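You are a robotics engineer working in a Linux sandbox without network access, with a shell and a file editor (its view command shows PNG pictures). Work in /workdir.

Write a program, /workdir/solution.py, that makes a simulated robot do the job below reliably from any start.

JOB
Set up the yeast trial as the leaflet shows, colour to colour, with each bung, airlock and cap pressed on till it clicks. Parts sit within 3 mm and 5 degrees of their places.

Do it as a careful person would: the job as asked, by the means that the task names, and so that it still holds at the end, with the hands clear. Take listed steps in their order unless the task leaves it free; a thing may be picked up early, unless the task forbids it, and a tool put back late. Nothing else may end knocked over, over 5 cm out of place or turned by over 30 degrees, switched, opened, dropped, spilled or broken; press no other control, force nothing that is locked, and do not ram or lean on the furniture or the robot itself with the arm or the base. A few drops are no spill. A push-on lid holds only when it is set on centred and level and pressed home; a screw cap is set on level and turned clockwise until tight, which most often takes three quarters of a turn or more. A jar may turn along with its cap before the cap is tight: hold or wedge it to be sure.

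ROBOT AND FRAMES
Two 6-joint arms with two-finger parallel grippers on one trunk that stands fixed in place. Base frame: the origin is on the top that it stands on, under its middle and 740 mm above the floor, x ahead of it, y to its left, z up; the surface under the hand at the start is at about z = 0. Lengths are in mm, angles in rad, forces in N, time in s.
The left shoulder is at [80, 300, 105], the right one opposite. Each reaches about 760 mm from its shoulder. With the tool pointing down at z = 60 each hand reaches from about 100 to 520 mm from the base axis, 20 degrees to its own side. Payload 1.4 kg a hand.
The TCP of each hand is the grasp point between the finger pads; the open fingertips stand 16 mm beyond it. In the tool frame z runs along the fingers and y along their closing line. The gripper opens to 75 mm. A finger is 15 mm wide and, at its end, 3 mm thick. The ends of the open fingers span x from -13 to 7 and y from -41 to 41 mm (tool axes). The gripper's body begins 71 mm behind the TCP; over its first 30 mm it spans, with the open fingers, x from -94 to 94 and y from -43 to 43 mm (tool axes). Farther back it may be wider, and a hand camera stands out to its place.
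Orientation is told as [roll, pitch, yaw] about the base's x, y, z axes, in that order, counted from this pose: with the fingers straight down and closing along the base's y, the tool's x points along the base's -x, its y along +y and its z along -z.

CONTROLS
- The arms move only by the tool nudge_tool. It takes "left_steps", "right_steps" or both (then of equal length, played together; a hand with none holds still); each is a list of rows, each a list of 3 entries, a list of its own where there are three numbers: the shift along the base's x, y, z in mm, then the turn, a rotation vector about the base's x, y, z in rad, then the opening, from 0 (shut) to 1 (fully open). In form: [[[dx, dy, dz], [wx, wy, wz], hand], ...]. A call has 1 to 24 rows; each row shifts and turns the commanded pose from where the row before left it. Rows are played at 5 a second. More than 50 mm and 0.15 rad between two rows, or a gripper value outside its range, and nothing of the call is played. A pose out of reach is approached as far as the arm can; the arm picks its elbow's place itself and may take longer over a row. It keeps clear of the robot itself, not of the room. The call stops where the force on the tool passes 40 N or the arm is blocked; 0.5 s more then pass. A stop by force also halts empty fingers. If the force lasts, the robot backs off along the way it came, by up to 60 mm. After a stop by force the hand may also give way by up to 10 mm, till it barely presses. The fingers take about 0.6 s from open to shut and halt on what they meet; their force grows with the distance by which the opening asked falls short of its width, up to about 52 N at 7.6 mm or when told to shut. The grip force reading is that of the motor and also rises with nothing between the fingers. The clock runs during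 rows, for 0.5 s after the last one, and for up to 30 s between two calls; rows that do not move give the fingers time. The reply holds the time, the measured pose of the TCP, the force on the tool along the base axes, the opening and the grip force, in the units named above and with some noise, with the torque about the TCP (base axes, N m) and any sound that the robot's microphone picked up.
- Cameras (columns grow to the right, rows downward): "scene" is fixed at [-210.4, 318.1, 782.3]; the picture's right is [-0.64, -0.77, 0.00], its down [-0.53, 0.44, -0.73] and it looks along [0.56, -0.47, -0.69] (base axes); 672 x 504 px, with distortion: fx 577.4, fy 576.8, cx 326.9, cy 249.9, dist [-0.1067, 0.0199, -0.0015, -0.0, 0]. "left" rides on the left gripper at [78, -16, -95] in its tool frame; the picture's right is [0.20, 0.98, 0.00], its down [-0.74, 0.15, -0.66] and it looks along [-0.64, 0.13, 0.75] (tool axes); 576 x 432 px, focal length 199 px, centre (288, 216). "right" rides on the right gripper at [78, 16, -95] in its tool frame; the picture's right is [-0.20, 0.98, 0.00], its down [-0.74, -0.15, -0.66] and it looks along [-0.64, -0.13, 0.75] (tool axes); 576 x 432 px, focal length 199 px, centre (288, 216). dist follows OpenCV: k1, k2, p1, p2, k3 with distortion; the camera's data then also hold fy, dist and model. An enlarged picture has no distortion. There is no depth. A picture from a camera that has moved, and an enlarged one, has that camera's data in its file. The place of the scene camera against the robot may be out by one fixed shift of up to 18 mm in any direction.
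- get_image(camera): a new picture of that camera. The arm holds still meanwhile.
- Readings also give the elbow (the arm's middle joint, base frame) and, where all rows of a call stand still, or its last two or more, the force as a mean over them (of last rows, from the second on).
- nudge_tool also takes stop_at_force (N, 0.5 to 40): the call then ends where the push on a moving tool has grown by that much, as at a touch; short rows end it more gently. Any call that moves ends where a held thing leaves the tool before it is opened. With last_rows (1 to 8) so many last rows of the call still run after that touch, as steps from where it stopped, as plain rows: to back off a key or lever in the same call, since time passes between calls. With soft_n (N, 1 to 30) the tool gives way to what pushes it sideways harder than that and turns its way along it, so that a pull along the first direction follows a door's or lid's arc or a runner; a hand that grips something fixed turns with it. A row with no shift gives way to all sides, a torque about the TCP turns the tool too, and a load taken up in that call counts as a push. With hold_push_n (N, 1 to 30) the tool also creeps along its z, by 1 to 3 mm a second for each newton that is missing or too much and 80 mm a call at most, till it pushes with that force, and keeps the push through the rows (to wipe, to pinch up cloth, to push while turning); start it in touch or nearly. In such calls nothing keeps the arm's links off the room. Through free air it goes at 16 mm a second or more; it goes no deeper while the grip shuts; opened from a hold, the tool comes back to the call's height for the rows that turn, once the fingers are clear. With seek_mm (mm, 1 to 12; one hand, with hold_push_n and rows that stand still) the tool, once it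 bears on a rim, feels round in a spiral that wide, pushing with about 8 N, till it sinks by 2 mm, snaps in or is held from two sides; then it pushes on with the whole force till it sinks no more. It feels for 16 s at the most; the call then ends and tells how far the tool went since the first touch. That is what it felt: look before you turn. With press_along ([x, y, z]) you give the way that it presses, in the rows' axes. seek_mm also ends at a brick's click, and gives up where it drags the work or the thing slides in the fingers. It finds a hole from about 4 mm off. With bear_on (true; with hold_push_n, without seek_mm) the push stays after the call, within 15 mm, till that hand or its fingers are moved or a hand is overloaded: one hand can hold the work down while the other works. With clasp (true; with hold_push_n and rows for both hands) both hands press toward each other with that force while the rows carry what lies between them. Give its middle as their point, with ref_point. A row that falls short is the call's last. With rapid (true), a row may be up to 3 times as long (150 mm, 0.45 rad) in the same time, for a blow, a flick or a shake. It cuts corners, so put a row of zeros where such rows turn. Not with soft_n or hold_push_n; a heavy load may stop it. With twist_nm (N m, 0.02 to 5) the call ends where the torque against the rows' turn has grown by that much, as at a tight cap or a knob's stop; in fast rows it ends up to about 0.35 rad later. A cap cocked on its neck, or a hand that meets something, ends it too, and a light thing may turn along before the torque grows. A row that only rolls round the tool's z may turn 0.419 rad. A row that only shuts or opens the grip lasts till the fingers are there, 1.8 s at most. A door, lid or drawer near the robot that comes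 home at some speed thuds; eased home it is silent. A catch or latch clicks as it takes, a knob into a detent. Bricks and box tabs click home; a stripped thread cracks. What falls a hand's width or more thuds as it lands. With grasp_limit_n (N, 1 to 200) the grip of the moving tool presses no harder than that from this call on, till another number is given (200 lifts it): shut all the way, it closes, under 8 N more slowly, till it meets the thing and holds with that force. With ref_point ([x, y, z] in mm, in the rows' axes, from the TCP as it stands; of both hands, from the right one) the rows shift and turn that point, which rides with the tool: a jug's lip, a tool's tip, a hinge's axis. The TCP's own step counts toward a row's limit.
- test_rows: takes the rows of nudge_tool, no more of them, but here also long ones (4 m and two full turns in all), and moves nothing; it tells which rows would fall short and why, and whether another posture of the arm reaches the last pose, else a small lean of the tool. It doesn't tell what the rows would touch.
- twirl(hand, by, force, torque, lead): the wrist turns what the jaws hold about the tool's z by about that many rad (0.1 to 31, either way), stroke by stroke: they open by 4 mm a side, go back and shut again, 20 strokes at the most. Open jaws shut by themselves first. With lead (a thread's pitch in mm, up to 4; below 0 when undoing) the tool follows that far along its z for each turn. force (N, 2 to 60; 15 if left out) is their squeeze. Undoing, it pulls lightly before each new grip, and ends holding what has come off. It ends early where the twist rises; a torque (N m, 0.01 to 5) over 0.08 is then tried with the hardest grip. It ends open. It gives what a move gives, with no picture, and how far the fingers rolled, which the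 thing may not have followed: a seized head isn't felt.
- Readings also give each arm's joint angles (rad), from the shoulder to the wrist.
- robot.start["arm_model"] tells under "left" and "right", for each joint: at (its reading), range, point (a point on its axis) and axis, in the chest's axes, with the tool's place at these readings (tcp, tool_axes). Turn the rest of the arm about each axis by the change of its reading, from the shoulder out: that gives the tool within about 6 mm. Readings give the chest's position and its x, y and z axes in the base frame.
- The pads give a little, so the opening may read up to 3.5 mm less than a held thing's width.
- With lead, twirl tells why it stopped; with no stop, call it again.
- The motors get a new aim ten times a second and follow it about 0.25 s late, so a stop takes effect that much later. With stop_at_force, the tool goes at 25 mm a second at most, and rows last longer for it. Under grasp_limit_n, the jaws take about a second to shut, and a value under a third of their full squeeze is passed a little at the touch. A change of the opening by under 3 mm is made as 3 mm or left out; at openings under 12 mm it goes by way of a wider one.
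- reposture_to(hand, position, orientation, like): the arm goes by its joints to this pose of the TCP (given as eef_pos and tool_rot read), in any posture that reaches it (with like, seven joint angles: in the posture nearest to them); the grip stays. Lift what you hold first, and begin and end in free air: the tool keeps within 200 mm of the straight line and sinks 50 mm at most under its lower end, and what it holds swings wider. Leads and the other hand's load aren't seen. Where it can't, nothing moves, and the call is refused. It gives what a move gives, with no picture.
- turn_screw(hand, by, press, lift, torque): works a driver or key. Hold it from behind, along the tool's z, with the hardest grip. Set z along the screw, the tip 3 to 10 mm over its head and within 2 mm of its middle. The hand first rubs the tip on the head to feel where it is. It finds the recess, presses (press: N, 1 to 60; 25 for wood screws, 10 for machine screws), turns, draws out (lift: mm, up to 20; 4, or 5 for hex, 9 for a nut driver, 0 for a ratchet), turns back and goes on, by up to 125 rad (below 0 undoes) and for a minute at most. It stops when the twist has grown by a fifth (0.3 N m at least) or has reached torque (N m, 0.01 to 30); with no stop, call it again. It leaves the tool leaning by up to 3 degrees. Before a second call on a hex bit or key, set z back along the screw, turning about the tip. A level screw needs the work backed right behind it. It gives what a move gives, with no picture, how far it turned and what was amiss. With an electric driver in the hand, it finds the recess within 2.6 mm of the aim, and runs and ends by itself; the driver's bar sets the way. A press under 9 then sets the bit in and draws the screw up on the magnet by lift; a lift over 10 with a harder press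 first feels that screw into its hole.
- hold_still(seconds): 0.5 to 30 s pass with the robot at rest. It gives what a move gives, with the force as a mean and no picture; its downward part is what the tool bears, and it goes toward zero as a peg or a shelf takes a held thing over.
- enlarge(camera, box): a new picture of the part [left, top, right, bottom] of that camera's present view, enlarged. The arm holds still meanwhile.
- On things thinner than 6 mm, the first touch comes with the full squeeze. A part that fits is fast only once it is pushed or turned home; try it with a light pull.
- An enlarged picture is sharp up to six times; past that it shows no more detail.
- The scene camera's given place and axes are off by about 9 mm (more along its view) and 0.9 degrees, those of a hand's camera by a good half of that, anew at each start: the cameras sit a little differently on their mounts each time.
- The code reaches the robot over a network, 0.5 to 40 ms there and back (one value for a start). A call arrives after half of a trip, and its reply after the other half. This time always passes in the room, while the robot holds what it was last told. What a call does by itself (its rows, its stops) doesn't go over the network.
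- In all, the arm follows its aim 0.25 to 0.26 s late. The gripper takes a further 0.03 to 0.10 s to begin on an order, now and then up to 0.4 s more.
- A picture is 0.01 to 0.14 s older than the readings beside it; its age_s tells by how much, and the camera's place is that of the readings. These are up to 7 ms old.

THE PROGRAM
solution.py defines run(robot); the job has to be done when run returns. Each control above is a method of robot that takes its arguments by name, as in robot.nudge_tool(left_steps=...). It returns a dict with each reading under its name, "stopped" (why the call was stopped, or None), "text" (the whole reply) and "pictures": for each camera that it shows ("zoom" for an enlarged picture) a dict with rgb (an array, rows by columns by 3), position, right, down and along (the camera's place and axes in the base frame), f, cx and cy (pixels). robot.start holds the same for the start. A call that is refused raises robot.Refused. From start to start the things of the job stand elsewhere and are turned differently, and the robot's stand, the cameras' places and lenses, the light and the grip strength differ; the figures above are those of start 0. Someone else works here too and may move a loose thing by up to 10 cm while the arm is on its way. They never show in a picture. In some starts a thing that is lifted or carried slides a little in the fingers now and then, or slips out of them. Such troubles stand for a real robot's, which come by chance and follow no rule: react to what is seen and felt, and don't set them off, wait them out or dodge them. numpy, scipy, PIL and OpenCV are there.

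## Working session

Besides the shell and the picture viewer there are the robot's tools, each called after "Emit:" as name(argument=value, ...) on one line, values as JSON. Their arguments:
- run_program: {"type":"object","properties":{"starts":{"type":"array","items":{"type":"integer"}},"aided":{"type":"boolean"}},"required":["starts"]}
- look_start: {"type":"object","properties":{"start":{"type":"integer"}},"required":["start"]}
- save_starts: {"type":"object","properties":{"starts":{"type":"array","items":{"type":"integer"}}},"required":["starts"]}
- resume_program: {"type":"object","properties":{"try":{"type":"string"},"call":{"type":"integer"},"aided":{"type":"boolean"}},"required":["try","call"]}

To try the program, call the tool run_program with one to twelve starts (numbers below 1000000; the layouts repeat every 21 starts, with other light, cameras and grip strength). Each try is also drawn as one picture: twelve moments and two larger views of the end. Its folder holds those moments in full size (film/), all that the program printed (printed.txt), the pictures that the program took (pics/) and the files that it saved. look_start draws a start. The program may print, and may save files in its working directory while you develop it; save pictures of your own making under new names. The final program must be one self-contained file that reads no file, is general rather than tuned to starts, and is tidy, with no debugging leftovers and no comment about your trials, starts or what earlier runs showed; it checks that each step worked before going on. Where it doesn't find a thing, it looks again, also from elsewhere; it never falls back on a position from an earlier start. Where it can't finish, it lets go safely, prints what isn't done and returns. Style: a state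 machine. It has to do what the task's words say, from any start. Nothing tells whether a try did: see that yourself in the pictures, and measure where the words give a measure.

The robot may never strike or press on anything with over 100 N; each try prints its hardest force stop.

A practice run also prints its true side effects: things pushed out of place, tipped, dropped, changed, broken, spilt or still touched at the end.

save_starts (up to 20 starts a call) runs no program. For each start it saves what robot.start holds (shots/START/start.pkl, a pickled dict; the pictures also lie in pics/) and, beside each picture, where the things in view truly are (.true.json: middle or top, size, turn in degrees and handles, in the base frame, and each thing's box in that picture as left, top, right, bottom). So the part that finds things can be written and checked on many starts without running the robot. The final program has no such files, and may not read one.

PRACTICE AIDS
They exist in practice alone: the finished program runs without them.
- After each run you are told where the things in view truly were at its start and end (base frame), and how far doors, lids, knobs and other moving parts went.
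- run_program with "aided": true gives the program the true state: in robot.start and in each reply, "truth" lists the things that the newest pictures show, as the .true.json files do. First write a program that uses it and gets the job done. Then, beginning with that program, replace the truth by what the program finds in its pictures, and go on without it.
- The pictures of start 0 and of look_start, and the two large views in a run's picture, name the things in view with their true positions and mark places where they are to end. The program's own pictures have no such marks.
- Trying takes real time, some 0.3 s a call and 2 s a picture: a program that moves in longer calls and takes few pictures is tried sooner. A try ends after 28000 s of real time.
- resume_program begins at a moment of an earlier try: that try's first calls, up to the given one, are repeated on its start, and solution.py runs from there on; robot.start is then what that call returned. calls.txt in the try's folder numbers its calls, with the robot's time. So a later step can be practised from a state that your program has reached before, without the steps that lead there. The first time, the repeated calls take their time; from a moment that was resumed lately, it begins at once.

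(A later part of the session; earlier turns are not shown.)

```bash
cd /workdir; cat m/d_view.py m/da_wire.py m/e_calib.py
```

```text
# ---------------------------------------------------------------- pictures

# hue from, hue to (degrees) and least saturation, once the table is made grey
TINTS = {'red': (-15, 10.5, 0.36), 'yellow': (40, 62, 0.38), 'blue': (205, 240, 0.3),
         'cork': (10.5, 31, 0.25), 'wood': (27, 44, 0.22)}
WIDE = dict(f=199.1, cx=288.0, cy=216.0, rgb=np.zeros((432, 576, 3), np.uint8))


def sample(image, pixels):
    """Values of an image at places whose pixel centres lie at half numbers."""
    grid = (pixels - 0.5).astype(np.float32)
    return cv2.remap(image, grid[..., 0], grid[..., 1], cv2.INTER_LINEAR,
                     borderMode=cv2.BORDER_REPLICATE).astype(float)


class View:
    """A picture of a hand's camera, with the posture in which it was taken."""

    def __init__(self, arm, picture, other=None):
        self.arm, self.rgb = arm, picture['rgb']
        self.focal, self.centre = picture['f'], np.array([picture['cx'], picture['cy']])
        self.size = np.array(self.rgb.shape[1::-1])
        self.reading, self.opening = arm.reading, arm.width
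        self.reported = camera_pose(picture) if 'along' in picture else arm.reading @ arm.mount
        self.other = (other, other.angles, other.width) if other else None
        self.slack = np.zeros(6)
        self.features, self.matches = None, {}
        self.place()

    def place(self):
        """Works out where the camera was, by the arm's present calibration."""
        self.angles = self.arm.motor_angles(self.reported @ inverse(self.arm.mount))
        self.pose = self.arm.camera(self.angles + self.slack)
        self.eye, self.cache = self.pose[:3, 3], {}

    def project(self, points):
        local = (points - self.eye) @ self.pose[:3, :3]
        depth = np.maximum(local[..., 2], 1.0)
        return local[..., :2] / depth[..., None] * self.focal + self.centre, depth

    def rays(self, pixels):
        flat = (pixels - self.centre) / self.focal
        return unit(np.c_[flat, np.ones(len(flat))] @ self.pose[:3, :3].T)

    def hidden(self):
        """The pixels that the robot's own arms cover."""
        if 'hidden' not in self.cache:
            mask = np.zeros(self.rgb.shape[:2], np.uint8)
            for arm, angles, opening in filter(None, [(self.arm, self.angles, self.opening),
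                                                      self.other]):
                centres, radii = arm.balls(angles, opening)
                pixels, depth = self.project(centres)
                stretch = length(centres - self.eye) / depth
                for k in np.nonzero((depth > radii + 8) & (stretch < 2.5))[0]:
                    size = (radii[k] + 2) * self.focal / depth[k] * np.sqrt(stretch[k])
                    cv2.circle(mask, pixels[k].astype(int).tolist(), int(size), 1, -1)
            self.cache['hidden'] = cv2.morphologyEx(mask, cv2.MORPH_CLOSE, np.ones((9, 9)))
        return self.cache['hidden']

    def shows(self, points, border=3, past_hand=True):
        pixels, depth = self.project(points)
        seen = (depth > 20) & (pixels > border).all(-1) & (pixels < self.size - border).all(-1)
        if past_hand:
            x, y = np.clip(pixels, 0, self.size - 1).astype(int).T
            seen &= self.hidden()[y, x].T == 0
        return seen

    def tinted(self, tint):
        """The pixels of one of the TINTS."""
        if tint not in self.cache:
            balanced = cv2.GaussianBlur(self.rgb, (0, 0), 0.7) / self.arm.white
            hue, saturation, value = cv2.split(
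                cv2.cvtColor(balanced.astype(np.float32), cv2.COLOR_RGB2HSV))
            hue[hue > 300] -= 360
            strong = value * saturation > 12
            for name, (low, high, least) in TINTS.items():
                self.cache[name] = np.packbits((hue >= low) & (hue < high) & (saturation > least)
                                               & strong, axis=1)
        return np.unpackbits(self.cache[tint], axis=1)


def table_white(views):
    """The colour that a camera gives to the table, the largest bright thing in its pictures."""
    pixels = np.vstack([view.rgb[::4, ::4].reshape(-1, 3) for view in views]).astype(float)
    pixels = pixels[pixels.max(1) < 245]
    bright = pixels[pixels.min(1) > np.percentile(pixels.min(1), 80)]
    return np.median(bright / bright.mean(1, keepdims=True), 0)


def outline(thing, pose, view):
    """Points round the coloured part of a thing as a view sees it, and the way out at each."""
    polygons = []
    for piece in thing.shape.coloured:
        points = apply(pose, piece)
        if thing.kind == 'bottle':
            facing = ((apply(inverse(pose), view.eye) - piece[:48]) * piece[:48])[:, :2].sum(1) > 0
            arc = np.roll(np.arange(48), -np.argmin(facing))
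            order = np.r_[arc[facing[arc]], 48 + arc[facing[arc]][::-1]]
        else:
            order = cv2.convexHull(view.project(points)[0].astype(np.float32), returnPoints=False)
        polygons.append(points[order.ravel()])
    flats = [view.project(polygon)[0] for polygon in polygons]
    points, normals = np.zeros((0, 3)), np.zeros((0, 2))
    for polygon, flat in zip(polygons, flats):
        if len(flat) < 3:
            continue
        sides = np.roll(flat, -1, 0) - flat
        run = np.r_[0, np.cumsum(length(sides))]
        along = np.linspace(0, run[-1], int(np.clip(run[-1] / 2, 12, 160)), endpoint=False)
        side = np.searchsorted(run, along, 'right') - 1
        share = ((along - run[side]) / length(sides)[side])[:, None]
        spots = polygon[side] * (1 - share) + np.roll(polygon, -1, 0)[side] * share
        sense = np.sign(cv2.contourArea(flat.astype(np.float32), oriented=True))
        outside = np.ones(len(spots), bool)
        for rival in (each.astype(np.float32) for each in flats if each is not flat):
            outside &= [cv2.pointPolygonTest(rival, pixel, True) < -0.5
                        for pixel in view.project(spots)[0].tolist()]
        points = np.vstack([points, spots[outside]])
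        normals = np.vstack([normals, sense * unit(sides[side, ::-1] * (1, -1))[outside]])
    return points, normals


def find_edges(view, tint, pixels, normals, reach):
    """How far along each normal the tint ends, in pixels; NaN where it does not."""
    step = max(0.5, reach / 12)
    offsets = step * np.arange(-int(reach / step) - 5, int(reach / step) + 6)
    probes = pixels[:, None] + offsets[:, None] * normals[:, None]
    inside, rgb = sample(view.tinted(tint) * np.uint8(255), probes) / 255, sample(view.rgb, probes)
    contrast = np.pad(length(rgb[:, 2:] - rgb[:, :-2]), ((0, 0), (1, 1)))
    ends = ((inside[:, :-10] + inside[:, 2:-8]) * (2 - inside[:, 8:-2] - inside[:, 10:])) / 4
    worth = (ends > 0.45) * ends * contrast[:, 5:-5] * (1 - 0.4 * np.abs(offsets[5:-5]) / reach)
    near = worth.argmax(1)[:, None] + np.arange(2, 9)
    weights = np.take_along_axis(contrast, near, 1) ** 2 + 1e-6
    return np.where(worth.max(1) > 3, (offsets[near] * weights).sum(1) / weights.sum(1), np.nan)


def fit(thing, views, spread, reaches=(6, 3, 1.5, 1), pose=None):
    """Moves a thing's outline onto the edges in the views.

    spread is how far its middle may be off along, and about, the base's axes; reaches are how far
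    edges are sought in each round. Gives the pose and the share of the outline that was found.
    """
    start = (thing.pose if pose is None else pose) @ shift(0, 0, thing.shape.middle)
    middle, stiffness = start, np.diag(np.maximum(spread, 1e-5) ** -2.0)
    for reach in reaches:
        pose = middle @ shift(0, 0, -thing.shape.middle)
        normal, pull = stiffness, -stiffness @ difference(start, middle)
        found = sought = 0.0
        for view in views:
            points, normals = outline(thing, pose, view)
            seen = view.shows(points)
            if seen.sum() < 8:
                continue
            pixels, depth = view.project(points[seen])
            normals, scale = normals[seen], view.focal / depth.mean()
            offsets = find_edges(view, thing.colour, pixels, normals, max(1.5, reach * scale))
            share = seen.mean() / seen.sum()
            found += share * (np.abs(offsets) < max(0.8, 0.7 * scale)).sum()
            sought += share * seen.sum()
            inward = -(normals * (pixels - view.centre)).sum(1) / view.focal
            by_shift = np.c_[normals, inward] @ view.pose[:3, :3].T * (view.focal / depth)[:, None]
            slopes = np.c_[by_shift, np.cross(points[seen] - middle[:3, 3], by_shift)]
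            weights = np.nan_to_num(1 / (1 + (offsets / max(0.5, reach * scale / 3)) ** 2) ** 2)
            weights *= 30 * share / max(0.3, 0.1 * scale) ** 2
            normal = normal + slopes.T @ (slopes * weights[:, None])
            pull = pull + slopes.T @ (np.nan_to_num(offsets) * weights)
        middle = moved(middle, np.linalg.solve(normal, pull))
        middle = respun(middle, start) if thing.kind in KINDS else middle
    return middle @ shift(0, 0, -thing.shape.middle), found / max(sought, 0.5)



# ---------------------------------------------------------------- close measurement

def rims_and_limbs(lines, eye):
    """Points on the edges that an eye sees of lines turned about z, and points just beyond them."""
    spots = []
    for line in lines:
        for r, z in line:
            spots += [((r, angle, z), (r, angle + 0.01, z))
                      for angle in np.linspace(0, 2 * np.pi, int(2 * r) + 20, endpoint=False)]
        for (r, z), (next_r, next_z) in itertools.pairwise(line):
            slope = (next_r - r) / (next_z - z + 1e-9)
            grazing = (r + slope * (eye[2] - z)) / length(eye[:2])
            for side in (1, -1) if abs(grazing) < 1 else ():
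                angle = np.arctan2(eye[1], eye[0]) + side * np.arccos(grazing)
                spots += [[(r + slope * up, angle, z + up) for up in (rise, rise + 0.1)]
                          for rise in np.arange(0.7, next_z - z, 1.4)]
    r, angle, z = np.reshape(spots, (-1, 2, 3)).T
    return np.stack([r * np.cos(angle), r * np.sin(angle), z], -1)


def wireframe(thing, pose, view, blockers=()):
    """The points of a round part's edges that a view shows, and the normal in the picture at each."""
    eye, held = apply(inverse(pose), view.eye)[0], view.arm.held
    skin, within = (rims_and_limbs(lines, eye) for lines in (thing.shape.profile, thing.shape.within))
    points, beyond = apply(pose, np.concatenate([skin, within], 1))
    sight = points[:, None] + unit(view.eye - points)[:, None] * np.arange(3, 90, 3)[:, None]
    seen = gaps(sight, 0, thing.at(pose).solids()) > -0.3
    seen[skin.shape[1]:] = True
    seen &= view.shows(points, past_hand=thing is not held)
    for blocker in blockers:
        seen &= gaps(sight, 0, blocker.solids()) > -0.3
    if thing is held and thing.shape.soft:
        seen &= np.abs(apply(inverse(view.arm.tool()), points)[:, 1]) < view.opening / 2 - 1
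    along = unit(view.project(beyond)[0] - view.project(points)[0])
    return points[seen], along[seen, ::-1] * (1, -1)


def edge_strengths(view, points, normals, reach):
    """Offsets (mm) along the normals, and from 0 to 1 how clear an edge there is at each."""
    pixels, depth = view.project(points)
    scale = (view.focal / depth)[:, None, None]
    offsets = np.arange(-reach, reach, 0.6 / scale.mean())
    probes = pixels[:, None] + scale * offsets[:, None] * normals[:, None]
    along = scale * normals[:, None, ::-1] * (1, -1)
    image = cv2.GaussianBlur(np.sqrt(view.rgb + np.float32(10)), (0, 0), 0.7)
    rgb = np.mean([sample(image, probes + step * along) for step in np.linspace(-0.7, 0.7, 5)], 0)
    contrast = length(gaussian_filter1d(rgb, 1.0, axis=1, order=1))
    sharp = np.maximum(contrast - grey_opening(contrast, (1, 13)), 0)
    sharp *= contrast == maximum_filter1d(contrast, 3)
    return offsets, sharp**2 / (sharp**2 + (1.5 * np.median(contrast) + 0.02) ** 2)


def align(thing, view, spread, axes=np.eye(3), blockers=()):
    """Moves a round part's wireframe onto the edges in a close view, from many beginnings.

    spread is how far its middle may be off along, and about, the axes.
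    Gives the pose and the share of the wireframe that was found.
    """
    start, to_foot = thing.pose @ shift(0, 0, thing.shape.middle), shift(0, 0, -thing.shape.middle)
    basis = np.kron(np.eye(2), axes) * spread
    best, random = np.zeros(6), np.random.default_rng(0)
    for reach, count, scatter in ((13, 300, 1.0), (4, 60, 0.3), (3, 1, 0.0)):
        middle = moved(start, basis @ best)
        points, normals = wireframe(thing, middle @ to_foot, view, blockers)
        if len(points) < 30:
            return thing.pose, 0.0
        inward = -(normals * (view.project(points)[0] - view.centre)).sum(1) / view.focal
        by_shift = np.c_[normals, inward] @ view.pose[:3, :3].T
        slopes = np.c_[by_shift, np.cross(points - middle[:3, 3], by_shift)] @ basis
        offsets, strengths = edge_strengths(view, points, normals, reach)
        rows, step = np.arange(len(points)), offsets[1] - offsets[0]
        trials = best + scatter * random.normal(size=(count, 6)) * (np.arange(count) > 0)[:, None]
        for blur in np.hypot((1.2, 0.6, 0.3, 0.2)[0 if count > 1 else 2:], step):
            bell = np.exp(-0.5 * ((offsets - offsets[:, None]) / blur) ** 2)
            mass = strengths @ bell + 1e-9
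            nearest, worth = (strengths * offsets) @ bell / mass, np.minimum(mass, 1)
            for _ in range(4):
                columns = np.rint(((trials - best) @ slopes.T + reach) / step).astype(int)
                columns = np.clip(columns, 0, len(offsets) - 1)
                weighted = worth[rows, columns][:, None] * slopes.T * (150 / len(points) / blur**2)
                pull = weighted @ (nearest[rows, columns] + slopes @ best)[..., None]
                trials = np.linalg.solve(weighted @ slopes + np.eye(6), pull)[..., 0]
        scores = worth[rows, columns].mean(1)
        winner = np.argmax(150 * scores - 0.5 * length(trials) ** 2)
        best = trials[winner]
    return respun(moved(start, basis @ best), start) @ to_foot, scores[winner]

# ---------------------------------------------------------------- calibration

SLACK_SPREAD = np.array([0.05, 0.06, 0.06, 0.08, 0.12, 0.12]) * DEG


def find_features(view):
    """Features, found in a conformal copy of the picture so that its rim is not stretched."""
    def flatten(pixels):
        bent = (pixels - (330, 270)) / (3 * view.focal)
        return 2 * bent / (1 - (bent * bent).sum(-1, keepdims=True))

    source = flatten(np.indices((540, 660))[::-1].transpose(1, 2, 0)) * view.focal + view.centre
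    grey = sample(np.sqrt(cv2.cvtColor(view.rgb, cv2.COLOR_RGB2GRAY) * np.float32(255)), source)
    hidden = cv2.dilate(view.hidden(), np.ones((21, 21)))
    free = (sample(hidden, source) == 0) & (np.abs(source - view.centre) < view.centre - 4).all(-1)
    sift = cv2.SIFT_create(2000, contrastThreshold=0.012, enable_precise_upscale=True)
    spots, looks = sift.detectAndCompute(grey.astype(np.uint8), free.astype(np.uint8))
    if looks is None:
        return np.zeros((0, 2)), np.zeros((0, 128), np.float32)
    places = flatten(np.array([spot.pt for spot in spots]))
    return places, np.sqrt(looks / looks.sum(1, keepdims=True))


def match(first, second):
    """Pairs of indices of the features that two views have in common."""
    (places_a, looks_a), (places_b, looks_b) = first.features, second.features
    none = np.zeros((0, 2), int)
    if min(len(looks_a), len(looks_b)) < 20 or first.pose[:3, 2] @ second.pose[:3, 2] < 0.1:
        return none
    alike = looks_a @ looks_b.T
    a, b = np.arange(len(alike)), alike.argmax(1)
    best, mutual = alike[a, b], alike.argmax(0)[b] == a
    alike[a, b] = 0
    pairs = np.c_[a, b][mutual & (1 - best < 0.58 * (1 - alike.max(1)))]
    rays_a, rays_b = (view.rays(places[pairs[:, k]] * view.focal + view.centre)
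                      for k, (view, places) in enumerate([(first, places_a), (second, places_b)]))
    between = second.eye - first.eye
    pairs = pairs[np.abs(np.cross(rays_a, rays_b) @ between) < 0.15 * length(between) + 15]
    if len(pairs) < 16:
        return none
    _, good = cv2.findEssentialMat(places_a[pairs[:, 0]], places_b[pairs[:, 1]], np.eye(3),
                                   cv2.RANSAC, 0.999, 0.7 / first.focal)
    return none if good is None or good.sum() < 16 else pairs[good[:, 0] > 0]


def find_tracks(views):
    """Sightings of features seen three times or more: which view, which feature, and where."""
    for view in views:
        view.features = view.features or find_features(view)
    counts = [len(view.features[0]) for view in views]
    starts, links = np.cumsum([0] + counts), []
    for (i, first), (j, second) in itertools.combinations(enumerate(views), 2):
        if second not in first.matches:
            first.matches[second] = match(first, second)
        links.append(first.matches[second] + (starts[i], starts[j]))
    links = np.vstack(links)
    graph = sparse.coo_matrix((np.ones(len(links)), links.T), (starts[-1], starts[-1]))
    _, track = connected_components(graph, directed=False)
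    seen_in = np.repeat(np.arange(len(views)), counts)
    sightings = np.bincount(track)
    distinct = np.bincount(np.unique(np.c_[track, seen_in], axis=0)[:, 0])
    keep = ((distinct >= 3) & (sightings == distinct))[track]
    places = np.vstack([view.features[0] for view in views])
    return seen_in[keep], np.unique(track[keep], return_inverse=True)[1], places[keep]


def summed(index, values):
    total = np.zeros((index.max() + 1,) + values.shape[1:])
    np.add.at(total, index, values)
    return total


def triangulate(track, eyes, rays):
    """The point nearest to the rays of each track; a far one where they do not meet ahead."""
    across = np.eye(3) - rays[:, :, None] * rays[:, None]
    points = np.linalg.solve(summed(track, across) + 1e-6 * np.eye(3),
                             summed(track, across @ eyes[..., None]))[..., 0]
    behind = ((points[track] - eyes) * rays).sum(1) < 60
    points[track[behind]] = (eyes + 1500 * rays)[behind]
    return points


def camera_poses(arms, views, unknowns):
    """Camera poses for the arms' flaws and the views' slack, and how they change with these."""
    count = len(FLAW_USUAL)
    slack = unknowns[2 * count:].reshape(-1, 6)
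    poses, slopes = np.zeros((len(views), 4, 4)), np.zeros((len(views), 6, len(unknowns)))
    for n, arm in enumerate(arms):
        own = np.array([k for k, view in enumerate(views) if view.arm is arm])
        angles = np.array([views[k].angles for k in own]) + slack[own]
        flaws = unknowns[n * count:(n + 1) * count]
        poses[own] = arm.camera(angles, flaws)
        for k, step in enumerate(np.eye(count) * 1e-5):
            slopes[own, :, n * count + k] = difference(poses[own], arm.camera(angles, flaws + step))
        for k, step in enumerate(np.eye(6) * 1e-5):
            slopes[own, :, 2 * count + 6 * own + k] = difference(poses[own],
                                                                 arm.camera(angles + step, flaws))
    return poses, slopes.reshape(-1, len(unknowns)) / 1e-5


def calibrate(arms, views):
    """Fits the arms' flaws to what the views share (bundle adjustment); gives the sure points."""
    seen_in, track, places = find_tracks(views)
    usual = np.r_[FLAW_USUAL, FLAW_USUAL, np.zeros(6 * len(views))]
    stiffness = np.r_[FLAW_SPREAD, FLAW_SPREAD, np.tile(SLACK_SPREAD, len(views))] ** -2.0
    unknowns = np.concatenate([arm.flaws for arm in arms] + [view.slack for view in views])
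    focal, points = views[0].focal, None

    def spread_out(blocks, index):
        return sparse.bsr_matrix((blocks, index, np.arange(len(index) + 1))).tocsr()

    for step in range(24):
        poses, slopes = camera_poses(arms, views, unknowns)
        axes, eyes = poses[seen_in, :3, :3], poses[seen_in, :3, 3]
        if step in (0, 6, 12):
            rays = (axes @ np.c_[places, np.ones(len(places))][..., None])[..., 0]
            points = triangulate(track, eyes, unit(rays))
        sight = points[track] - eyes
        local = (sight[:, None] @ axes)[:, 0]
        depth = np.maximum(local[:, 2:], 20)
        flat = local[:, :2] / depth
        miss = length(flat - places) * focal
        weight = (local[:, 2] > 20) / np.hypot(1, miss / max(0.5, 12 * 0.75**step)) / 0.4 * focal
        by_point = ((axes[:, :, :2] - axes[:, :, 2:] * flat[:, None]).transpose(0, 2, 1)
                    * (weight[:, None] / depth)[..., None])
        by_camera = np.concatenate([-by_point, np.cross(by_point, sight[:, None])], 2)
        error = ((flat - places) * weight[:, None]).ravel()
        curvature = summed(track, by_point.transpose(0, 2, 1) @ by_point)
        damping = 1e-7 + 1e-5 * np.trace(curvature, axis1=1, axis2=2)
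        doubt = np.linalg.inv(curvature + damping[:, None, None] * np.eye(3))
        on_points, on_cameras = spread_out(by_point, track), spread_out(by_camera, seen_in)
        freed, coupling = spread_out(doubt, np.arange(len(doubt))), on_cameras.T @ on_points
        used = slopes[:on_cameras.shape[1]]
        reduced = (on_cameras.T @ on_cameras - coupling @ freed @ coupling.T).toarray()
        pull = on_cameras.T @ error - coupling @ (freed @ (on_points.T @ error))
        change = -np.linalg.solve(used.T @ reduced @ used + np.diag(stiffness),
                                  used.T @ pull + stiffness * (unknowns - usual))
        points -= (freed @ (on_points.T @ error + coupling.T @ (used @ change))).reshape(-1, 3)
        unknowns += change
    arms[0].flaws, arms[1].flaws, slack = np.split(unknowns, [len(FLAW_USUAL), 2 * len(FLAW_USUAL)])
    for view, own in zip(views, slack.reshape(-1, 6)):
        view.slack = own
        view.place()
    log('BA', len(views), len(points), np.median(miss).round(2), (miss < 1).mean().round(2), np.bincount(seen_in[miss < 1]).tolist())  # DEV
    sure = (np.bincount(track, miss < 1) >= 3) & (np.trace(doubt, axis1=1, axis2=2) < 16)
    return points[sure]
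```

```bash
cd /workdir; cat m/f_find.py m/g_plan.py m/h_robot.py
```

```text
# ---------------------------------------------------------------- finding things

ON_TABLE = np.array([30, 30, 2, 0, 0, 0.5])
ANYHOW = np.array([30, 30, 30, 0.5, 0.5, 0.5])
SEARCH = (16, 12, 8, 5, 3, 1.5, 1)
REACH = 800.0


def table_grid(step):
    x, y = np.meshgrid(np.arange(-80, 860, step), np.arange(-800, 600, step))
    return np.stack([x, y, 0 * x], -1).astype(float)


def in_reach(points):
    return np.hypot(points[..., 0] - 60, np.abs(points[..., 1]) - 300) < REACH


def find_leaflet(points):
    """The leaflet, as the leaning plane that holds the most features."""
    points = points[in_reach(points) & (points[:, 2] > 15) & (points[:, 2] < CEILING)]
    best = (0, None, None)
    for yaw in np.arange(-120, 120, 0.5) * DEG:
        face = turn(2, yaw) @ turn(1, LEAFLET_LEAN - np.pi / 2)
        local = points @ face[:3, :3]
        alike = np.abs(local[:, 2] - local[:, 2:]) < 3
        if alike.size and alike.sum(1).max() > best[0]:
            best = (alike.sum(1).max(), face, local[alike[alike.sum(1).argmax()]])
    count, face, local = best
    if count < 15:
        return None
    local = local[np.abs(local[:, 1] - np.median(local[:, 1])) < 420]
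    low, high = np.sort(local[:, 1])[[1, -2]]
    depth = np.median(local[:, 2])
    centre = ((CEILING / 2 - 9 - face[2, 2] * depth) / face[2, 0], (low + high) / 2, depth)
    log('leaflet', count, round(high - low))  # DEV
    return Thing('leaflet', 'white', face @ shift(centre))


def best_views(thing, views, count):
    """The views in which most of a thing's colour shows where the thing is thought to be."""
    worth = np.zeros(len(views))
    for k, view in enumerate(views):
        if view.shows(thing.middle[None], past_hand=False)[0]:
            points, normals = outline(thing, thing.pose, view)
            pixels, depth = view.project(points)
            if len(points):
                inside = pixels - normals * 5 * view.focal / depth.mean()
                coloured = view.shows(points) * sample(view.tinted(thing.colour), inside[None])[0]
                worth[k] = coloured.mean() ** 2 * cv2.contourArea(pixels.astype(np.float32)) ** 0.4
    return [views[k] for k in np.argsort(-worth)[:count] if worth[k] > 0.08 * worth.max()]


def find_block(kind, tint, views, taken=()):
    """The rack or the stand, as the place where the views agree that its top face lies."""
    _, high, long, wide, _ = SHAPES[kind].solids[0]
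    grid = table_grid(5) + high * UP
    votes, voters = np.zeros((2,) + grid.shape[:2])
    for view in views:
        seen = view.shows(grid.reshape(-1, 3)).reshape(votes.shape) & in_reach(grid)
        votes += seen * sample(view.tinted(tint), view.project(grid)[0])
        voters += seen
    agreed = (votes / (voters + 0.5)) ** 2
    for thing in taken:
        local = np.abs(apply(inverse(thing.pose), grid))
        agreed[(local[..., :2] < np.add(thing.shape.solids[0][2:4], 8)).all(-1)] = 0
    best, around = (0.0, None), np.indices((81, 81))[::-1].transpose(1, 2, 0) * 5.0 - 200
    for yaw in np.arange(0, 180, 3) * DEG:
        beyond = (np.abs(around @ turn(2, yaw)[:2, :2]) - (long, wide)).max(-1)
        score = cv2.filter2D(agreed, -1, ((beyond < 0) * 2.0 - (beyond < 15)) / (beyond < 0).sum())
        if score.max() > best[0]:
            best = (score.max(), shift(*grid.reshape(-1, 3)[score.argmax(), :2], 0) @ turn(2, yaw))
    if best[0] < 0.12:
        return None
    thing = Thing(kind, tint, best[1])
    thing.pose, score = fit(thing, best_views(thing, views, 10), ON_TABLE, SEARCH[2:])
    log(kind, round(best[0], 2), round(score, 2))  # DEV
    return thing


def find_wells(rack, views):
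    """The pose of a bottle in each well, in the rack's frame, by the colour of the label in front of the well."""
    places = (-WELL_PITCH, 0, WELL_PITCH)
    votes = np.zeros((3, 3))
    for (k, place), side, view in itertools.product(enumerate(places), (-1, 1), views):
        face = side * rack.shape.solids[0][3]
        label = apply(rack.pose, np.array([(place + x, face, 21) for x in (-14, -7, 0, 7, 14)]))
        if side * unit(view.eye - label[2]) @ rack.pose[:3, 1] > 0.25 and view.shows(label).all():
            pixels = view.project(label)[0][None]
            votes[k] += [sample(view.tinted(colour), pixels).mean() for colour in COLOURS]
    order = max(itertools.permutations(range(3)), key=lambda order: votes[range(3), order].sum())
    log('labels', votes.round(1).tolist())  # DEV
    if np.sort(votes[range(3), order])[1] < 0.9:
        return None
    return {COLOURS[colour]: shift(place, 0, WELL_FLOOR) for place, colour in zip(places, order)}


def coloured_spots(views, colour):
    """Places where blobs of a colour, of about the size of a part, meet in several views."""
    blobs = []
    for k, view in enumerate(views):
        mask = cv2.morphologyEx(view.tinted(colour), cv2.MORPH_CLOSE, np.ones((3, 3)))
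        _, _, stats, centres = cv2.connectedComponentsWithStats(mask)
        for area, ray in zip(stats[1:, 4], view.rays(centres[1:] + 0.5)):
            if area > 20 and ray[2] < 0.1:
                span = np.sqrt(area * (ray @ view.pose[:3, 2]) ** 3) / view.focal
                blobs.append((k, span, *view.eye, *ray))
    if len(blobs) < 2:
        return []
    source, spans, eyes, rays = np.split(np.array(blobs), [1, 2, 5], axis=1)
    pairs = np.argwhere((source < source.T) & (rays @ rays.T < np.cos(6 * DEG)))
    if not len(pairs):
        return []
    points = triangulate(np.arange(pairs.size) // 2, eyes[pairs.ravel()], rays[pairs.ravel()])
    points = points[in_reach(points) & (points[:, 2] > -12) & (points[:, 2] < 240)]
    depth = points @ rays.T - (eyes * rays).sum(1)
    miss = np.sqrt(np.maximum(cdist(points, eyes) ** 2 - depth**2, 0))
    size = depth * spans.T
    support = np.maximum(1 - (miss / 14) ** 2, 0) * (size > 19) * (size < 62)
    spots = []
    while len(points) and len(spots) < 14 and support.sum(1).max() > 1.2:
        best = support.sum(1).argmax()
        spots.append(points[best])
        support[:, support[best] > 0] = 0
        support[length(points - points[best]) < 28] = 0
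    return spots


def resting_height(shape, pose):
    """How high the lowest point of a round part lies."""
    return min(pose[2, 3] + z * pose[2, 2] - solid[4] * np.sin(lean(pose))
               for solid in shape.solids for z in solid[:2])


def guesses(kind, spot, usual):
    """Poses in which a part may be at a spot, each with how far it may be off."""
    shape = SHAPES[kind]
    leans = (90 * (kind == 'airlock'),) if usual else (0, 45, 90, 135, 180)
    for angle in leans:
        for yaw in range(0, 360, 30) if angle % 180 else (0,):
            pose = shift(spot) @ turn(2, yaw * DEG) @ turn(1, angle * DEG) @ shift(0, 0, -shape.middle)
            height = resting_height(shape, pose)
            if usual and abs(height) < 12 + 0.3 * shape.height:
                yield shift(0, 0, -height) @ pose, ON_TABLE
            elif not usual and height > -18:
                yield pose, ANYHOW


def stem_contrast(pose, views):
    """How much the place of an airlock's white stem stands out from what is beside it."""
    total = 0.0
    for view in views:
        stem = apply(pose, np.linspace((0, 0, 4), (0, 0, 17), 6))
        aside = 8 * unit(np.cross(pose[:3, 2], view.eye - stem[0]))
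        probes = np.array([stem + aside * k for k in (-1, -0.25, 0.25, 1)])
        if view.shows(probes.reshape(-1, 3)).all():
            grey = sample(view.rgb, view.project(probes)[0]).min(-1).mean(1)
            total += np.clip((grey[1:3].max() - grey[[0, 3]].mean()) / (grey.mean() + 10), -0.1, 0.25)
    return total / max(len(views), 1)


def identify(kind, colour, spot, views, usual):
    """The best fit of a kind of part at a spot: its score and the part."""
    tried, near = [], None
    for pose, spread in guesses(kind, spot, usual):
        part = Thing(kind, colour, pose)
        near = best_views(part, views, 4) if near is None else near
        part.pose, score = fit(part, near, spread, SEARCH[:5])
        tried.append((score, len(tried), part, spread))
    fits = [(0.0, None)]
    for _, _, part, spread in sorted(tried, reverse=True)[:2]:
        near = best_views(part, views, 5)
        for flip in (0, np.pi) if kind == 'airlock' else (0,):
            middle = shift(0, 0, part.shape.middle)
            pose, score = fit(part, near, spread, pose=part.pose @ middle @ turn(1, flip) @ inverse(middle))
            score += stem_contrast(pose, near) if kind == 'airlock' else 0
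            fits.append((score * (len(near) > 1), Thing(kind, colour, pose)))
    return max(fits, key=lambda each: each[0])


def find_parts(views, colour, kinds, known):
    """Those parts of these kinds and this colour that the views show, apart from known things."""
    spots, found = coloured_spots(views, colour), []
    for usual in (True, False):
        solids = TRUNK + [each for thing in [*known, *found] for each in thing.solids()
                          if thing.colour == colour or thing.kind not in KINDS]
        free = [spot for spot in spots if gaps(spot[None, None], 0, solids)[0] > 7]
        fits = [identify(kind, colour, spot, views, usual) for spot in free
                for kind in set(kinds) - {part.kind for part in found}]
        log(colour, usual, [(part.kind, *part.middle.round().tolist(), round(float(score), 2)) for score, part in fits if score > 0.4])  # DEV
        for score, part in sorted(fits, key=lambda each: -each[0]):
            if score > 0.55 and all(part.kind != rival.kind and length(part.middle - rival.middle) > 28
                                    for rival in found):
                found.append(part)
    return found


# ---------------------------------------------------------------- free space

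CEILING = 282.0  # nothing on the table is taller
STAND_OFF = 50.0  # the length of the straight way to and from a grasp
JOINT_LEVERS = np.array([500, 450, 350, 220, 170, 110.0])


class World:
    """What is known of the table, and the ways that are free for the arms."""

    def __init__(self, arms):
        self.arms = arms
        self.things, self.wells = {}, None
        self.doubt = CEILING  # below this height there may be things that are not known
        self.random = np.random.default_rng(1)

    def other(self, arm):
        return self.arms[arm is self.arms[0]]

    def parts(self):
        return [thing for thing in self.things.values() if thing.kind in KINDS]

    def missing(self):
        """The kinds and colours of the parts whose place is not known."""
        return [(kind, colour) for kind in KINDS for colour in COLOURS
                if f'{colour} {kind}' not in self.things]

    def missing_height(self):
        return max((SHAPES[kind].height for kind, _ in self.missing()), default=0)

    def obstacles(self, arm, leave_out=(), parked=False):
        other = self.other(arm)
        centres, radii = other.balls(other.rest if parked else other.angles, OPEN)
        solids = TRUNK + [solid(shift(centre), (0, 0, radius), radius, 25)
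                          for k, (centre, radius) in enumerate(zip(centres, radii))
                          if radius > 15 or k % 9 == 0]
        for thing in self.things.values():
            if thing not in leave_out and thing is not arm.held:
                solids += thing.solids(6 if thing.kind == 'leaflet' else 0)
        return solids

    def clearance(self, arm, angles, opening, solids, load=None):
        """The narrowest gap round the arm and its load (a part and its grasp), per posture."""
        result = np.full(len(angles), -99.0)
        valid = np.nonzero(leeway(angles) > 0)[0]
        for some in np.array_split(valid, len(valid) // 200 + 1) if len(valid) else ():
            centres, radii = arm.balls(angles[some], opening)
            if load:
                part, grasp = load
                balls = part.balls()
                poses = arm.tool(angles[some]) @ inverse(grasp)
                centres = np.concatenate([centres, apply(poses, balls[:, :3])], 1)
                radii = np.r_[radii, balls[:, 3]]
            height = centres[..., 2] - radii
            height -= self.doubt * (length(centres[..., :2] - arm.foot[:2, 3]) + radii > 170)
            height *= np.where(radii < 4, 3, 1)  # fingertips may come closer to the table
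            own = length(centres[:, 10:, None] - centres[:, None, :4]) - radii[10:, None] - 60
            result[some] = np.min([gaps(centres, radii, solids), height.min(1), own.min((1, 2)),
                                   centres[..., 0].min(1) + 160], 0)
            if load and part.kind == 'bottle':
                result[some[lean(poses) > max(20 * DEG, lean(part.pose) + 5 * DEG)]] = -99.0
        return result

    def way_out(self, arm, tool, opening, solids, load=None):
        """The best direction for a straight move away from a pose of the tool, or None."""
        ways = unit(np.array([UP - 0.8 * tool[:3, 2], UP, 0.3 * UP - tool[:3, 2]]))
        steps = np.linspace(0.2, 1, 5) * STAND_OFF
        postures = arm.solve(np.array([shift(way * step) @ tool for way in ways for step in steps]))
        room = self.clearance(arm, postures, opening, solids, load).reshape(3, -1)
        room = np.minimum(room, 60 * leeway(postures).reshape(3, -1) - 1).min(1)
        return ways[np.minimum(room, 6).argmax()] if room.max() > 2 else None

    def route(self, arm, goal, opening):
        """Postures that lead freely from the arm's present one to the goal, or None."""
        solids, load = self.obstacles(arm), arm.held and (arm.held, arm.grasp)
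        ends = np.clip([arm.angles, goal], LOWER + 1e-3, UPPER - 1e-3)
        room = self.clearance(arm, ends, opening, solids, load)

        def margin(postures):
            away = cdist(postures * JOINT_LEVERS, ends * JOINT_LEVERS)
            return np.minimum(14, (np.minimum(room, 8) - 1.5 + 0.08 * away).min(1))

        def free(postures):
            return self.clearance(arm, postures, opening, solids, load) > margin(postures)

        def passable(a, b):
            return free(np.linspace(a, b, int(length((b - a) * JOINT_LEVERS) / 12) + 3)).all()

        if passable(*ends):
            return [goal]
        for count in (500, 2500):
            blend = np.clip(self.random.uniform(-0.3, 1.3, (count, 1)), 0, 1)
            scatter = self.random.normal(size=(count, 6)) * self.random.uniform(0.05, 0.5, (count, 1))
            nodes = ends[0] + blend * (ends[1] - ends[0]) + scatter
            nodes[::2, 3] -= scatter[::2, 1:4].sum(1)
            nodes = np.vstack([ends, nodes[(leeway(nodes) > 0.05) & free(nodes)][:count // 5]])
            costs, checked = cdist(nodes * JOINT_LEVERS, nodes * JOINT_LEVERS) + 40, set()
            for _ in range(count // 3):
                total, before = dijkstra(costs, indices=1, return_predecessors=True)
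                if np.isinf(total[0]):
                    break
                path = [0]
                while path[-1] != 1:
                    path.append(before[path[-1]])
                for a, b in set(itertools.pairwise(path)) - checked:
                    if not passable(nodes[a], nodes[b]):
                        costs[a, b] = costs[b, a] = 0
                        break
                    checked.add((a, b))
                else:
                    return list(nodes[path[1:]])
        return None

    def viewpoints(self, arm, targets, count, distance=300.0):
        """Unlike postures that together give the best sight of the targets, in a handy order."""
        low, high = (-1.7, -0.7, -1.1, -1.3, -1.3, -1.9), (1.7, 1.5, 1.2, 1.4, 1.3, 1.9)
        angles = self.random.uniform(low, high, (8000, 6))
        tools = arm.tool(angles)
        angles = angles[(tools[:, 2, 3] > max(110, self.doubt)) & (tools[:, 2, 2] < 0.1)
                        & (np.abs(tools[:, 1, 3]) < 640)]
        room = self.clearance(arm, angles, OPEN, self.obstacles(arm))
        angles = angles[room > (14 if self.doubt == CEILING else 35)]
        lens, cameras = View(arm, WIDE), arm.camera(angles)
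        seen = lens.shows(apply(lens.pose @ inverse(cameras), targets), 25)
        sight = cameras[:, None, :3, 3] - targets
        worth = (seen * np.minimum(1, distance / length(sight)) ** 2
                 * np.clip(1.5 * unit(sight)[..., 2], 0, 1))
        need, novelty, chosen = np.ones(len(targets)), np.ones(len(angles)), []
        for _ in range(count):
            best = np.argmax(worth @ need * novelty)
            chosen.append(angles[best])
            need *= 1 - 0.75 * np.sqrt(worth[best])
            novelty *= 1 - 0.9 * np.exp(-(length((angles - angles[best])[:, 1:]) / 0.9) ** 2)
            novelty[best] = 0
        tour = [arm.angles]
        while chosen:
            tour.append(chosen.pop(np.argmin(length((chosen - tour[-1]) * JOINT_LEVERS))))
        return tour[1:]


# ---------------------------------------------------------------- moving and looking

class Rig:
    """The robot's controls in terms of the calibrated arms."""

    def __init__(self, robot):
        self.robot = robot
        self.arms = [Arm(name, robot.start) for name in ('left', 'right')]
        self.world = World(self.arms)
        self.snaps = 0

    def call(self, control, **arguments):
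        """Uses one of the robot's controls, and listens for parts that snap home."""
        try:
            reply = getattr(self.robot, control)(**arguments)
        except self.robot.Refused as refusal:
            raise Trouble(f'a call was refused: {refusal}') from refusal
        self.snaps += any('snap' in line or 'click' in line
                          for line in reply['text'].splitlines() if line.startswith('heard'))
        return reply

    def play(self, arm, readings, rest=0, **options):
        """Commands these poses, one to a row. Tells whether every row was played."""
        rows = []
        for reading in [*readings, *[readings[-1]] * rest]:
            step = difference(arm.aim, reading)
            parts = int(max(length(step[:3]) / 49, length(step[3:]) / 0.148)) + 1
            rows += [[(step[:3] / parts).tolist(), (step[3:] / parts).tolist(),
                      arm.opening / OPEN]] * parts
            arm.command(reading)
        for first in range(0, len(rows), 24):
            reply = self.call('nudge_tool', **{arm.name + '_steps': rows[first:first + 24]}, **options)
            for each in self.arms:
                each.update(reply)
            self.reply = reply  # DEV
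            trace(self, arm, reply)  # DEV
            if reply['stopped'] or 'measured one' in reply['text']:
                log('STOP', reply['stopped'], [k for k in reply if k not in self.robot.start and 'mean' not in k and 'allow' not in k])  # DEV
                arm.aim, arm.heading = arm.reading, np.zeros(6)
                return False
        return True

    def sweep(self, arm, postures, pace=1.0):
        """Goes through the postures, easing into and out of each."""
        path = [arm.angles]
        for goal in postures:
            start = path[-1]
            trail = arm.motor_pose(np.linspace(start, goal, 9))
            steps = difference(trail[:-1], trail[1:])
            size = 8 * max(length(steps[:, :3]).max() / 48, length(steps[:, 3:]).max() / 0.145)
            share = np.linspace(0, 1, int(1.3 * size / pace) + 3)[1:, None]
            path += list(start + (goal - start) * (share - 0.3 * np.sin(2 * np.pi * share) / (2 * np.pi)))
        if not self.play(arm, arm.motor_pose(np.array(path[1:])), rest=1):
            raise Trouble(f'the {arm.name} arm was stopped on its way')

    def travel(self, arm, goal):
        postures = self.world.route(arm, goal, max(arm.opening, arm.width))
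        if postures is None:
            raise Trouble(f'the {arm.name} arm finds no free way')
        self.sweep(arm, postures, 0.7 if arm.held else 1.0)

    def follow(self, arm, postures, bias=None, push=0.0, **options):
        """Goes through nearby postures, making up for friction, and pushes down with this force."""
        if not leeway(postures).min() > -3 * DEG:
            raise Trouble(f'the {arm.name} arm cannot reach there')
        steps = np.diff([arm.angles, *postures], axis=0)
        heading = np.where(np.abs(postures[-1] - arm.angles) > DRAG / 2, np.sign(steps), arm.heading)
        aims = postures + (arm.bias() + DRAG * heading if bias is None else bias)
        aims -= arm.yielding(postures, push * UP)
        return self.play(arm, arm.motor_pose(np.clip(aims, LOWER, UPPER)), **options)

    def glide(self, arm, tool, step=10.0, **options):
        """Moves the tool straight to a true pose, by this many millimetres a row."""
        start = arm.tool()
        change = difference(start, tool)
        count = int(max(length(change[:3]) / step, length(change[3:]) / (0.008 * step))) + 1
        poses = np.array([moved(start, change * (k + 1) / count) for k in range(count)])
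        return self.follow(arm, arm.solve(poses), **options)

    def settle(self, arm, tool, point=(0, 0, 0), step=10.0, within=0.8, trims=7):
        """Brings the tool to a true pose, then trims this point of it with the three big joints."""
        free = True
        for _ in range(2):
            miss = difference(arm.tool(), tool)
            if free and (length(miss[:3]) > 4 or length(miss[3:]) > 1.2 * DEG):
                free = self.glide(arm, tool, step)
        first = difference(arm.tool(), tool); tries = 0  # DEV
        for tries in range(trims):
            probes = arm.angles + 1e-3 * np.eye(4, 6, -1)
            places = (arm.tool(probes) @ np.r_[point, 1])[:, :3]
            miss = (tool @ np.r_[point, 1])[:3] - places[0]
            if not free or length(miss * (1, 1, 0.7)) < within:
                break
            slopes = (places[1:] - places[0]) / 1e-3
            trim = np.linalg.solve(slopes @ slopes.T + 300 * np.eye(3), slopes @ miss)
            free = self.follow(arm, arm.angles + np.r_[0.8 * trim, 0, 0, 0][None])
        log('   settle', first[:3], first[3:] / DEG, tries, miss, difference(arm.tool(), tool)[3:] / DEG)  # DEV
        if not free:
            raise Trouble(f'the {arm.name} hand met something')

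    def set_fingers(self, arm, opening, **options):
        arm.opening = min(opening, OPEN)
        self.play(arm, [arm.aim], **options)

    def parked(self, arm):
        return np.abs(arm.angles - arm.rest).max() < 0.1

    def park(self, arm):
        if not self.parked(arm):
            self.travel(arm, arm.rest)

    def look(self, arm):
        picture = self.call('get_image', camera=arm.name)['pictures'][arm.name]
        return View(arm, picture, self.world.other(arm))

    def tour(self, arm, targets, count, distance):
        """Views of the targets from as many of this number of postures as the arm gets to."""
        views = []
        self.park(self.world.other(arm))
        for posture in self.world.viewpoints(arm, targets, count, distance):
            with suppress(Trouble):
                self.travel(arm, posture)
                views.append(self.look(arm))
        return views

    def zoom(self, arm, points):
        """An enlarged view of the points, or None where they lie outside the picture."""
        lens = View(arm, WIDE)
        pixels = lens.project(points[lens.shows(points, past_hand=False)])[0]
        if len(pixels) < len(points) / 2:
            return None
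        low, high = pixels.min(0), pixels.max(0)
        half = lens.size / 2 * np.clip(((high - low + 24) / lens.size).max() * 1.1, 1 / 6, 0.9)
        middle = np.clip((low + high) / 2, half, lens.size - half)
        box = np.r_[middle - half, middle + half].round().astype(int).tolist()
        picture = self.call('enlarge', camera=arm.name, box=box)['pictures']['zoom']
        return View(arm, picture, self.world.other(arm))
```

```bash
cd /workdir; cat m/i_survey.py m/j_grasp.py
```

```text
# ---------------------------------------------------------------- the survey

class Survey:
    """Calibrates the arms and fills the world with what stands on the table."""

    def __init__(self, rig):
        self.rig, self.arms, self.world = rig, rig.arms, rig.world
        self.views = []

    def run(self):
        """Looks from above the tallest thing till all is found, then closer."""
        for arm in self.arms:
            self.rig.sweep(arm, [np.r_[arm.angles[0], arm.rest[1:]]])
        table = table_grid(50).reshape(-1, 3)
        for count in (12, 7, 7):
            self.tour(table[table[:, 1] < 500], count, 300)
            if len(self.world.things) == 3 + len(KINDS) * len(COLOURS):
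                break
        for _ in range(3):
            if not {'cork rack', 'white leaflet'} <= set(self.world.things):
                raise Trouble('the rack or the leaflet is not to be seen')
            self.world.doubt = self.world.missing_height()
            labels = apply(self.world.things['cork rack'].pose, block(2 * WELL_PITCH, 90, 20)[1::2])
            self.tour(np.array([*(part.middle for part in self.world.parts()), *labels]), 10, 200)
            if self.world.wells:
                return
        raise Trouble("the rack's labels cannot be read")

    def tour(self, targets, count, distance):
        """Each arm looks at the targets on its side from several postures."""
        for arm in sorted(self.arms, key=lambda arm: self.rig.parked(arm)):
            own = targets[(length(targets - arm.foot[:3, 3]) < REACH)
                          & (targets[:, 1] * arm.side > -260)]
            self.views += self.rig.tour(arm, own, count, distance)
        self.find(self.calibrate())

    def calibrate(self):
        for arm in self.arms:
            own = [view for view in self.views if view.arm is arm]
            arm.white = table_white(own)
            arm.mount = moved(arm.mount, np.median(
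                [difference(arm.mount, inverse(view.reading) @ view.reported) for view in own], 0))
        for view in self.views:
            view.place()
        return calibrate(self.arms, self.views)

    def find(self, points):
        """Finds the things anew, after a calibration."""
        leaflet, rack = find_leaflet(points), find_block('rack', 'cork', self.views)
        stand = rack and find_block('stand', 'wood', self.views, [rack])
        found = [thing for thing in (leaflet, rack, stand) if thing]
        for colour in COLOURS:
            found += find_parts(self.views, colour, KINDS, found)
        self.world.things = {str(thing): thing for thing in found}
        self.level(found)
        self.world.wells = rack and find_wells(rack, self.views)

    def level(self, things):
        """Makes the plane that the things stand on z = 0."""
        standing = [thing for thing in things if thing.kind not in ('leaflet', 'airlock')
                    and lean(thing.pose) < 2 * DEG]
        feet = np.array([fit(thing, best_views(thing, self.views, 8), ON_TABLE * (1, 1, 5, 1, 1, 1))
                         [0][:3, 3] for thing in standing]).reshape(-1, 3)
        terms, weights = np.c_[feet[:, 1], -feet[:, 0], np.ones(len(feet))], np.ones(len(feet))
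        for _ in range(10):
            plane = np.linalg.solve(terms.T * weights @ terms + np.diag([1e4, 1e4, 0.01]),
                                    terms.T * weights @ -feet[:, 2])
            weights = 1 / (1 + (terms @ plane + feet[:, 2]) ** 2)
        log('level', plane * [57, 57, 1], (terms @ plane + feet[:, 2]).round(1))  # DEV
        correction = motion([0, 0, plane[2], plane[0], plane[1], 0])
        for arm in self.arms:
            arm.level = correction @ arm.level
        for view in self.views:
            view.place()
        for thing in things:
            thing.pose = shift(apply(correction, thing.pose[:3, 3])[0] - thing.pose[:3, 3]) @ thing.pose



# ---------------------------------------------------------------- choosing grasps

TILTS = np.arange(-180, 180, 10) * DEG
SPINS = turn(2, np.arange(0, 360, 10) * DEG)
HOVER = 14.0                       # how far over its seat a part is lined up
WIDE_GAP, NARROW_GAP = 22.0, 14.0  # how much wider than a part the fingers take and leave it
DETOUR_COST = 6.0                  # of putting a part down on the way, to take it anew


def grasps(arm, part):
    """The poses of the tool, in a part's frame, in which the hand can hold it, and their costs."""
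    choices = list(itertools.product(enumerate(part.shape.grips), TILTS))
    poses = np.array([shift(0, 0, height) @ turn(1, np.pi - tilt) @ shift(-x, 0, -z)
                      for (_, (height, x, z)), tilt in choices])
    hand = arm.hand_balls(part.shape.width + 2)
    fits = gaps(apply(poses, hand[:, :3]), hand[:, 3], part.at(np.eye(4)).solids()) > 0
    return poses[fits], np.array([0.6 * rank for (rank, _), _ in choices])[fits]


def touches(part):
    """The poses of the tool, in a part's frame, in which the fingertips press on its top."""
    tilts = np.arange(10, 81, 10) * DEG
    return shift(0, 0, part.shape.height) @ turn(1, np.pi - tilts) @ shift(-6, 0, -16)


@dataclass
class Stance:
    """A pose of the tool at a part, and the direction in which the open hand leaves it."""
    cost: float
    arm: Arm
    tool: np.ndarray
    way: np.ndarray


class Stances:
    """The ways in which an arm can 'take', 'leave', 'seat' or 'press' a part in one pose."""

    def __init__(self, world, arm, part, pose, role, poses, costs=None):
        costs = np.zeros(len(poses)) if costs is None else costs
        self.world, self.arm, self.role = world, arm, role
        self.part, self.pose, self.grasps = part, pose, poses
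        self.opening = {'take': part.shape.width + WIDE_GAP,
                        'press': part.shape.tips}.get(role, part.shape.width + NARROW_GAP)
        self.pushes = role in ('seat', 'press')
        self.solids = world.obstacles(arm, [part], parked=True)
        self.tools = pose @ SPINS @ poses[:, None]
        angles, slant = arm.solve(self.tools), np.abs(self.tools[..., 2, 1])
        valid = (leeway(angles) > 0.04) & (slant < 0.3) & np.isfinite(costs)[:, None]
        angles = angles[valid]
        room = world.clearance(arm, angles, self.opening, self.solids)
        self.costs, self.ways = np.full(valid.shape, np.inf), {}
        self.costs[valid] = (np.where(room > 3, 10 / np.clip(room, 3, 25), np.inf)
                             + 0.2 / leeway(angles) + 10 * slant[valid]
                             + (100 if self.pushes else 20) * length(arm.yielding(angles, 10 * UP)))
        self.costs += costs[:, None]

    def free(self):
        """Costs that rule out, for another pose, the grasps that are of no use in this one."""
        return np.where(np.isfinite(self.costs.min(1)), 0, np.inf)

    def best(self, index):
        """The cheapest stance with one grasp that can also be reached and left, or None."""
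        while np.isfinite(self.costs[index].min()):
            key = (index, self.costs[index].argmin())
            if key not in self.ways:
                self.ways[key] = self.way(self.tools[key], self.grasps[index])
            if self.ways[key] is not None:
                return Stance(self.costs[key], self.arm, self.tools[key], self.ways[key])
            self.costs[key] = np.inf
        return None

    def cheapest(self):
        """The cheapest stance with any of the grasps, or None."""
        return cheapest(map(self.best, range(len(self.grasps))))

    def way(self, tool, grasp):
        world, arm, part = self.world, self.arm, self.part
        if self.pushes:
            rise = np.linspace(0, part.shape.sinks + HOVER + 4, 4)
            postures = arm.solve(np.array([shift(each * UP) @ tool for each in rise]))
            if (leeway(postures).min() < 0.04
                    or world.clearance(arm, postures, self.opening, self.solids).min() < 3):
                return None
        elif world.way_out(arm, tool, part.shape.width, self.solids, (part, grasp)) is None:
            return None
        return world.way_out(arm, tool, self.opening, self.solids + part.at(self.pose).solids())


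@dataclass
class Move:
    """A plan to take a part with one arm and to bring it to its seat or to a resting place."""
    cost: float
    part: Thing
    take: Stance
    goal: np.ndarray
    role: str


def pair_up(take, leave):
    """The cheapest move that has the same grasp in both poses, or None."""
    while True:
        totals = take.costs.min(1) + leave.costs.min(1)
        index = totals.argmin()
        if np.isinf(totals[index]):
            return None
        start, end = take.best(index), leave.best(index)
        if start and end and start.cost + end.cost <= totals[index]:
            return Move(totals[index], take.part, start, leave.pose, leave.role)


def cheapest(choices):
    return min(filter(None, choices), key=lambda choice: choice.cost, default=None)


def resting_places(world, part, lying):
    """Poses of a part, upright or lying, on roomy spots of the table between the arms."""
    solids = TRUNK + [each for thing in world.things.values() if thing is not part
                      for each in thing.solids()]
    spots = np.array(list(itertools.product(range(160, 461, 30), range(-330, 331, 30), [0.0])))
    room = gaps(spots[:, None] + 15 * UP, 0, solids)
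    worth = np.minimum(room, 100) - 0.15 * length(spots - (320, 0, 0)) - 999 * (room < 58)
    for _ in range(8):
        spot = spots[worth.argmax()]
        if worth.max() < -500:
            return
        worth[length(spots - spot) < 110] = -999
        for yaw in range(0, 360, 30) if lying else (0,):
            pose = (shift(spot) @ turn(2, yaw * DEG) @ turn(1, lying * np.pi / 2)
                    @ shift(0, 0, -part.shape.height / 2))
            yield shift(0, 0, -resting_height(part.shape, pose)) @ pose


def plan_move(world, part, seat):
    """The next move for a part: straight to its seat, or first to where it can be taken better."""
    choices = {arm: grasps(arm, part) for arm in world.arms}

    def stances(arm, pose, role, costs):
        return Stances(world, arm, part, pose, role, choices[arm][0], costs)

    takes = [stances(arm, part.pose, 'take', costs) for arm, (_, costs) in choices.items()]
    seats = [] if seat is None else [stances(arm, seat, 'seat', 0 * costs)
                                     for arm, (_, costs) in choices.items()]
    direct = cheapest(map(pair_up, takes, seats))
    if direct and direct.cost < 2 * DETOUR_COST:
        return direct
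    detours, first_legs = [], []
    lying = part.kind == 'airlock' or (part.kind != 'bottle' and lean(part.pose) > 135 * DEG)
    for pose in resting_places(world, part, lying):
        first = cheapest(pair_up(take, stances(take.arm, pose, 'leave', take.free())) for take in takes)
        second = first and cheapest(pair_up(stances(end.arm, pose, 'take', end.free()), end)
                                    for end in seats)
        first_legs.append(first)
        if second:
            detours.append(replace(first, cost=DETOUR_COST + first.cost / 2 + second.cost))
        if len(detours) == (8 if lying else 2):
            break
    return cheapest([direct, *detours]) or cheapest(first_legs)
```

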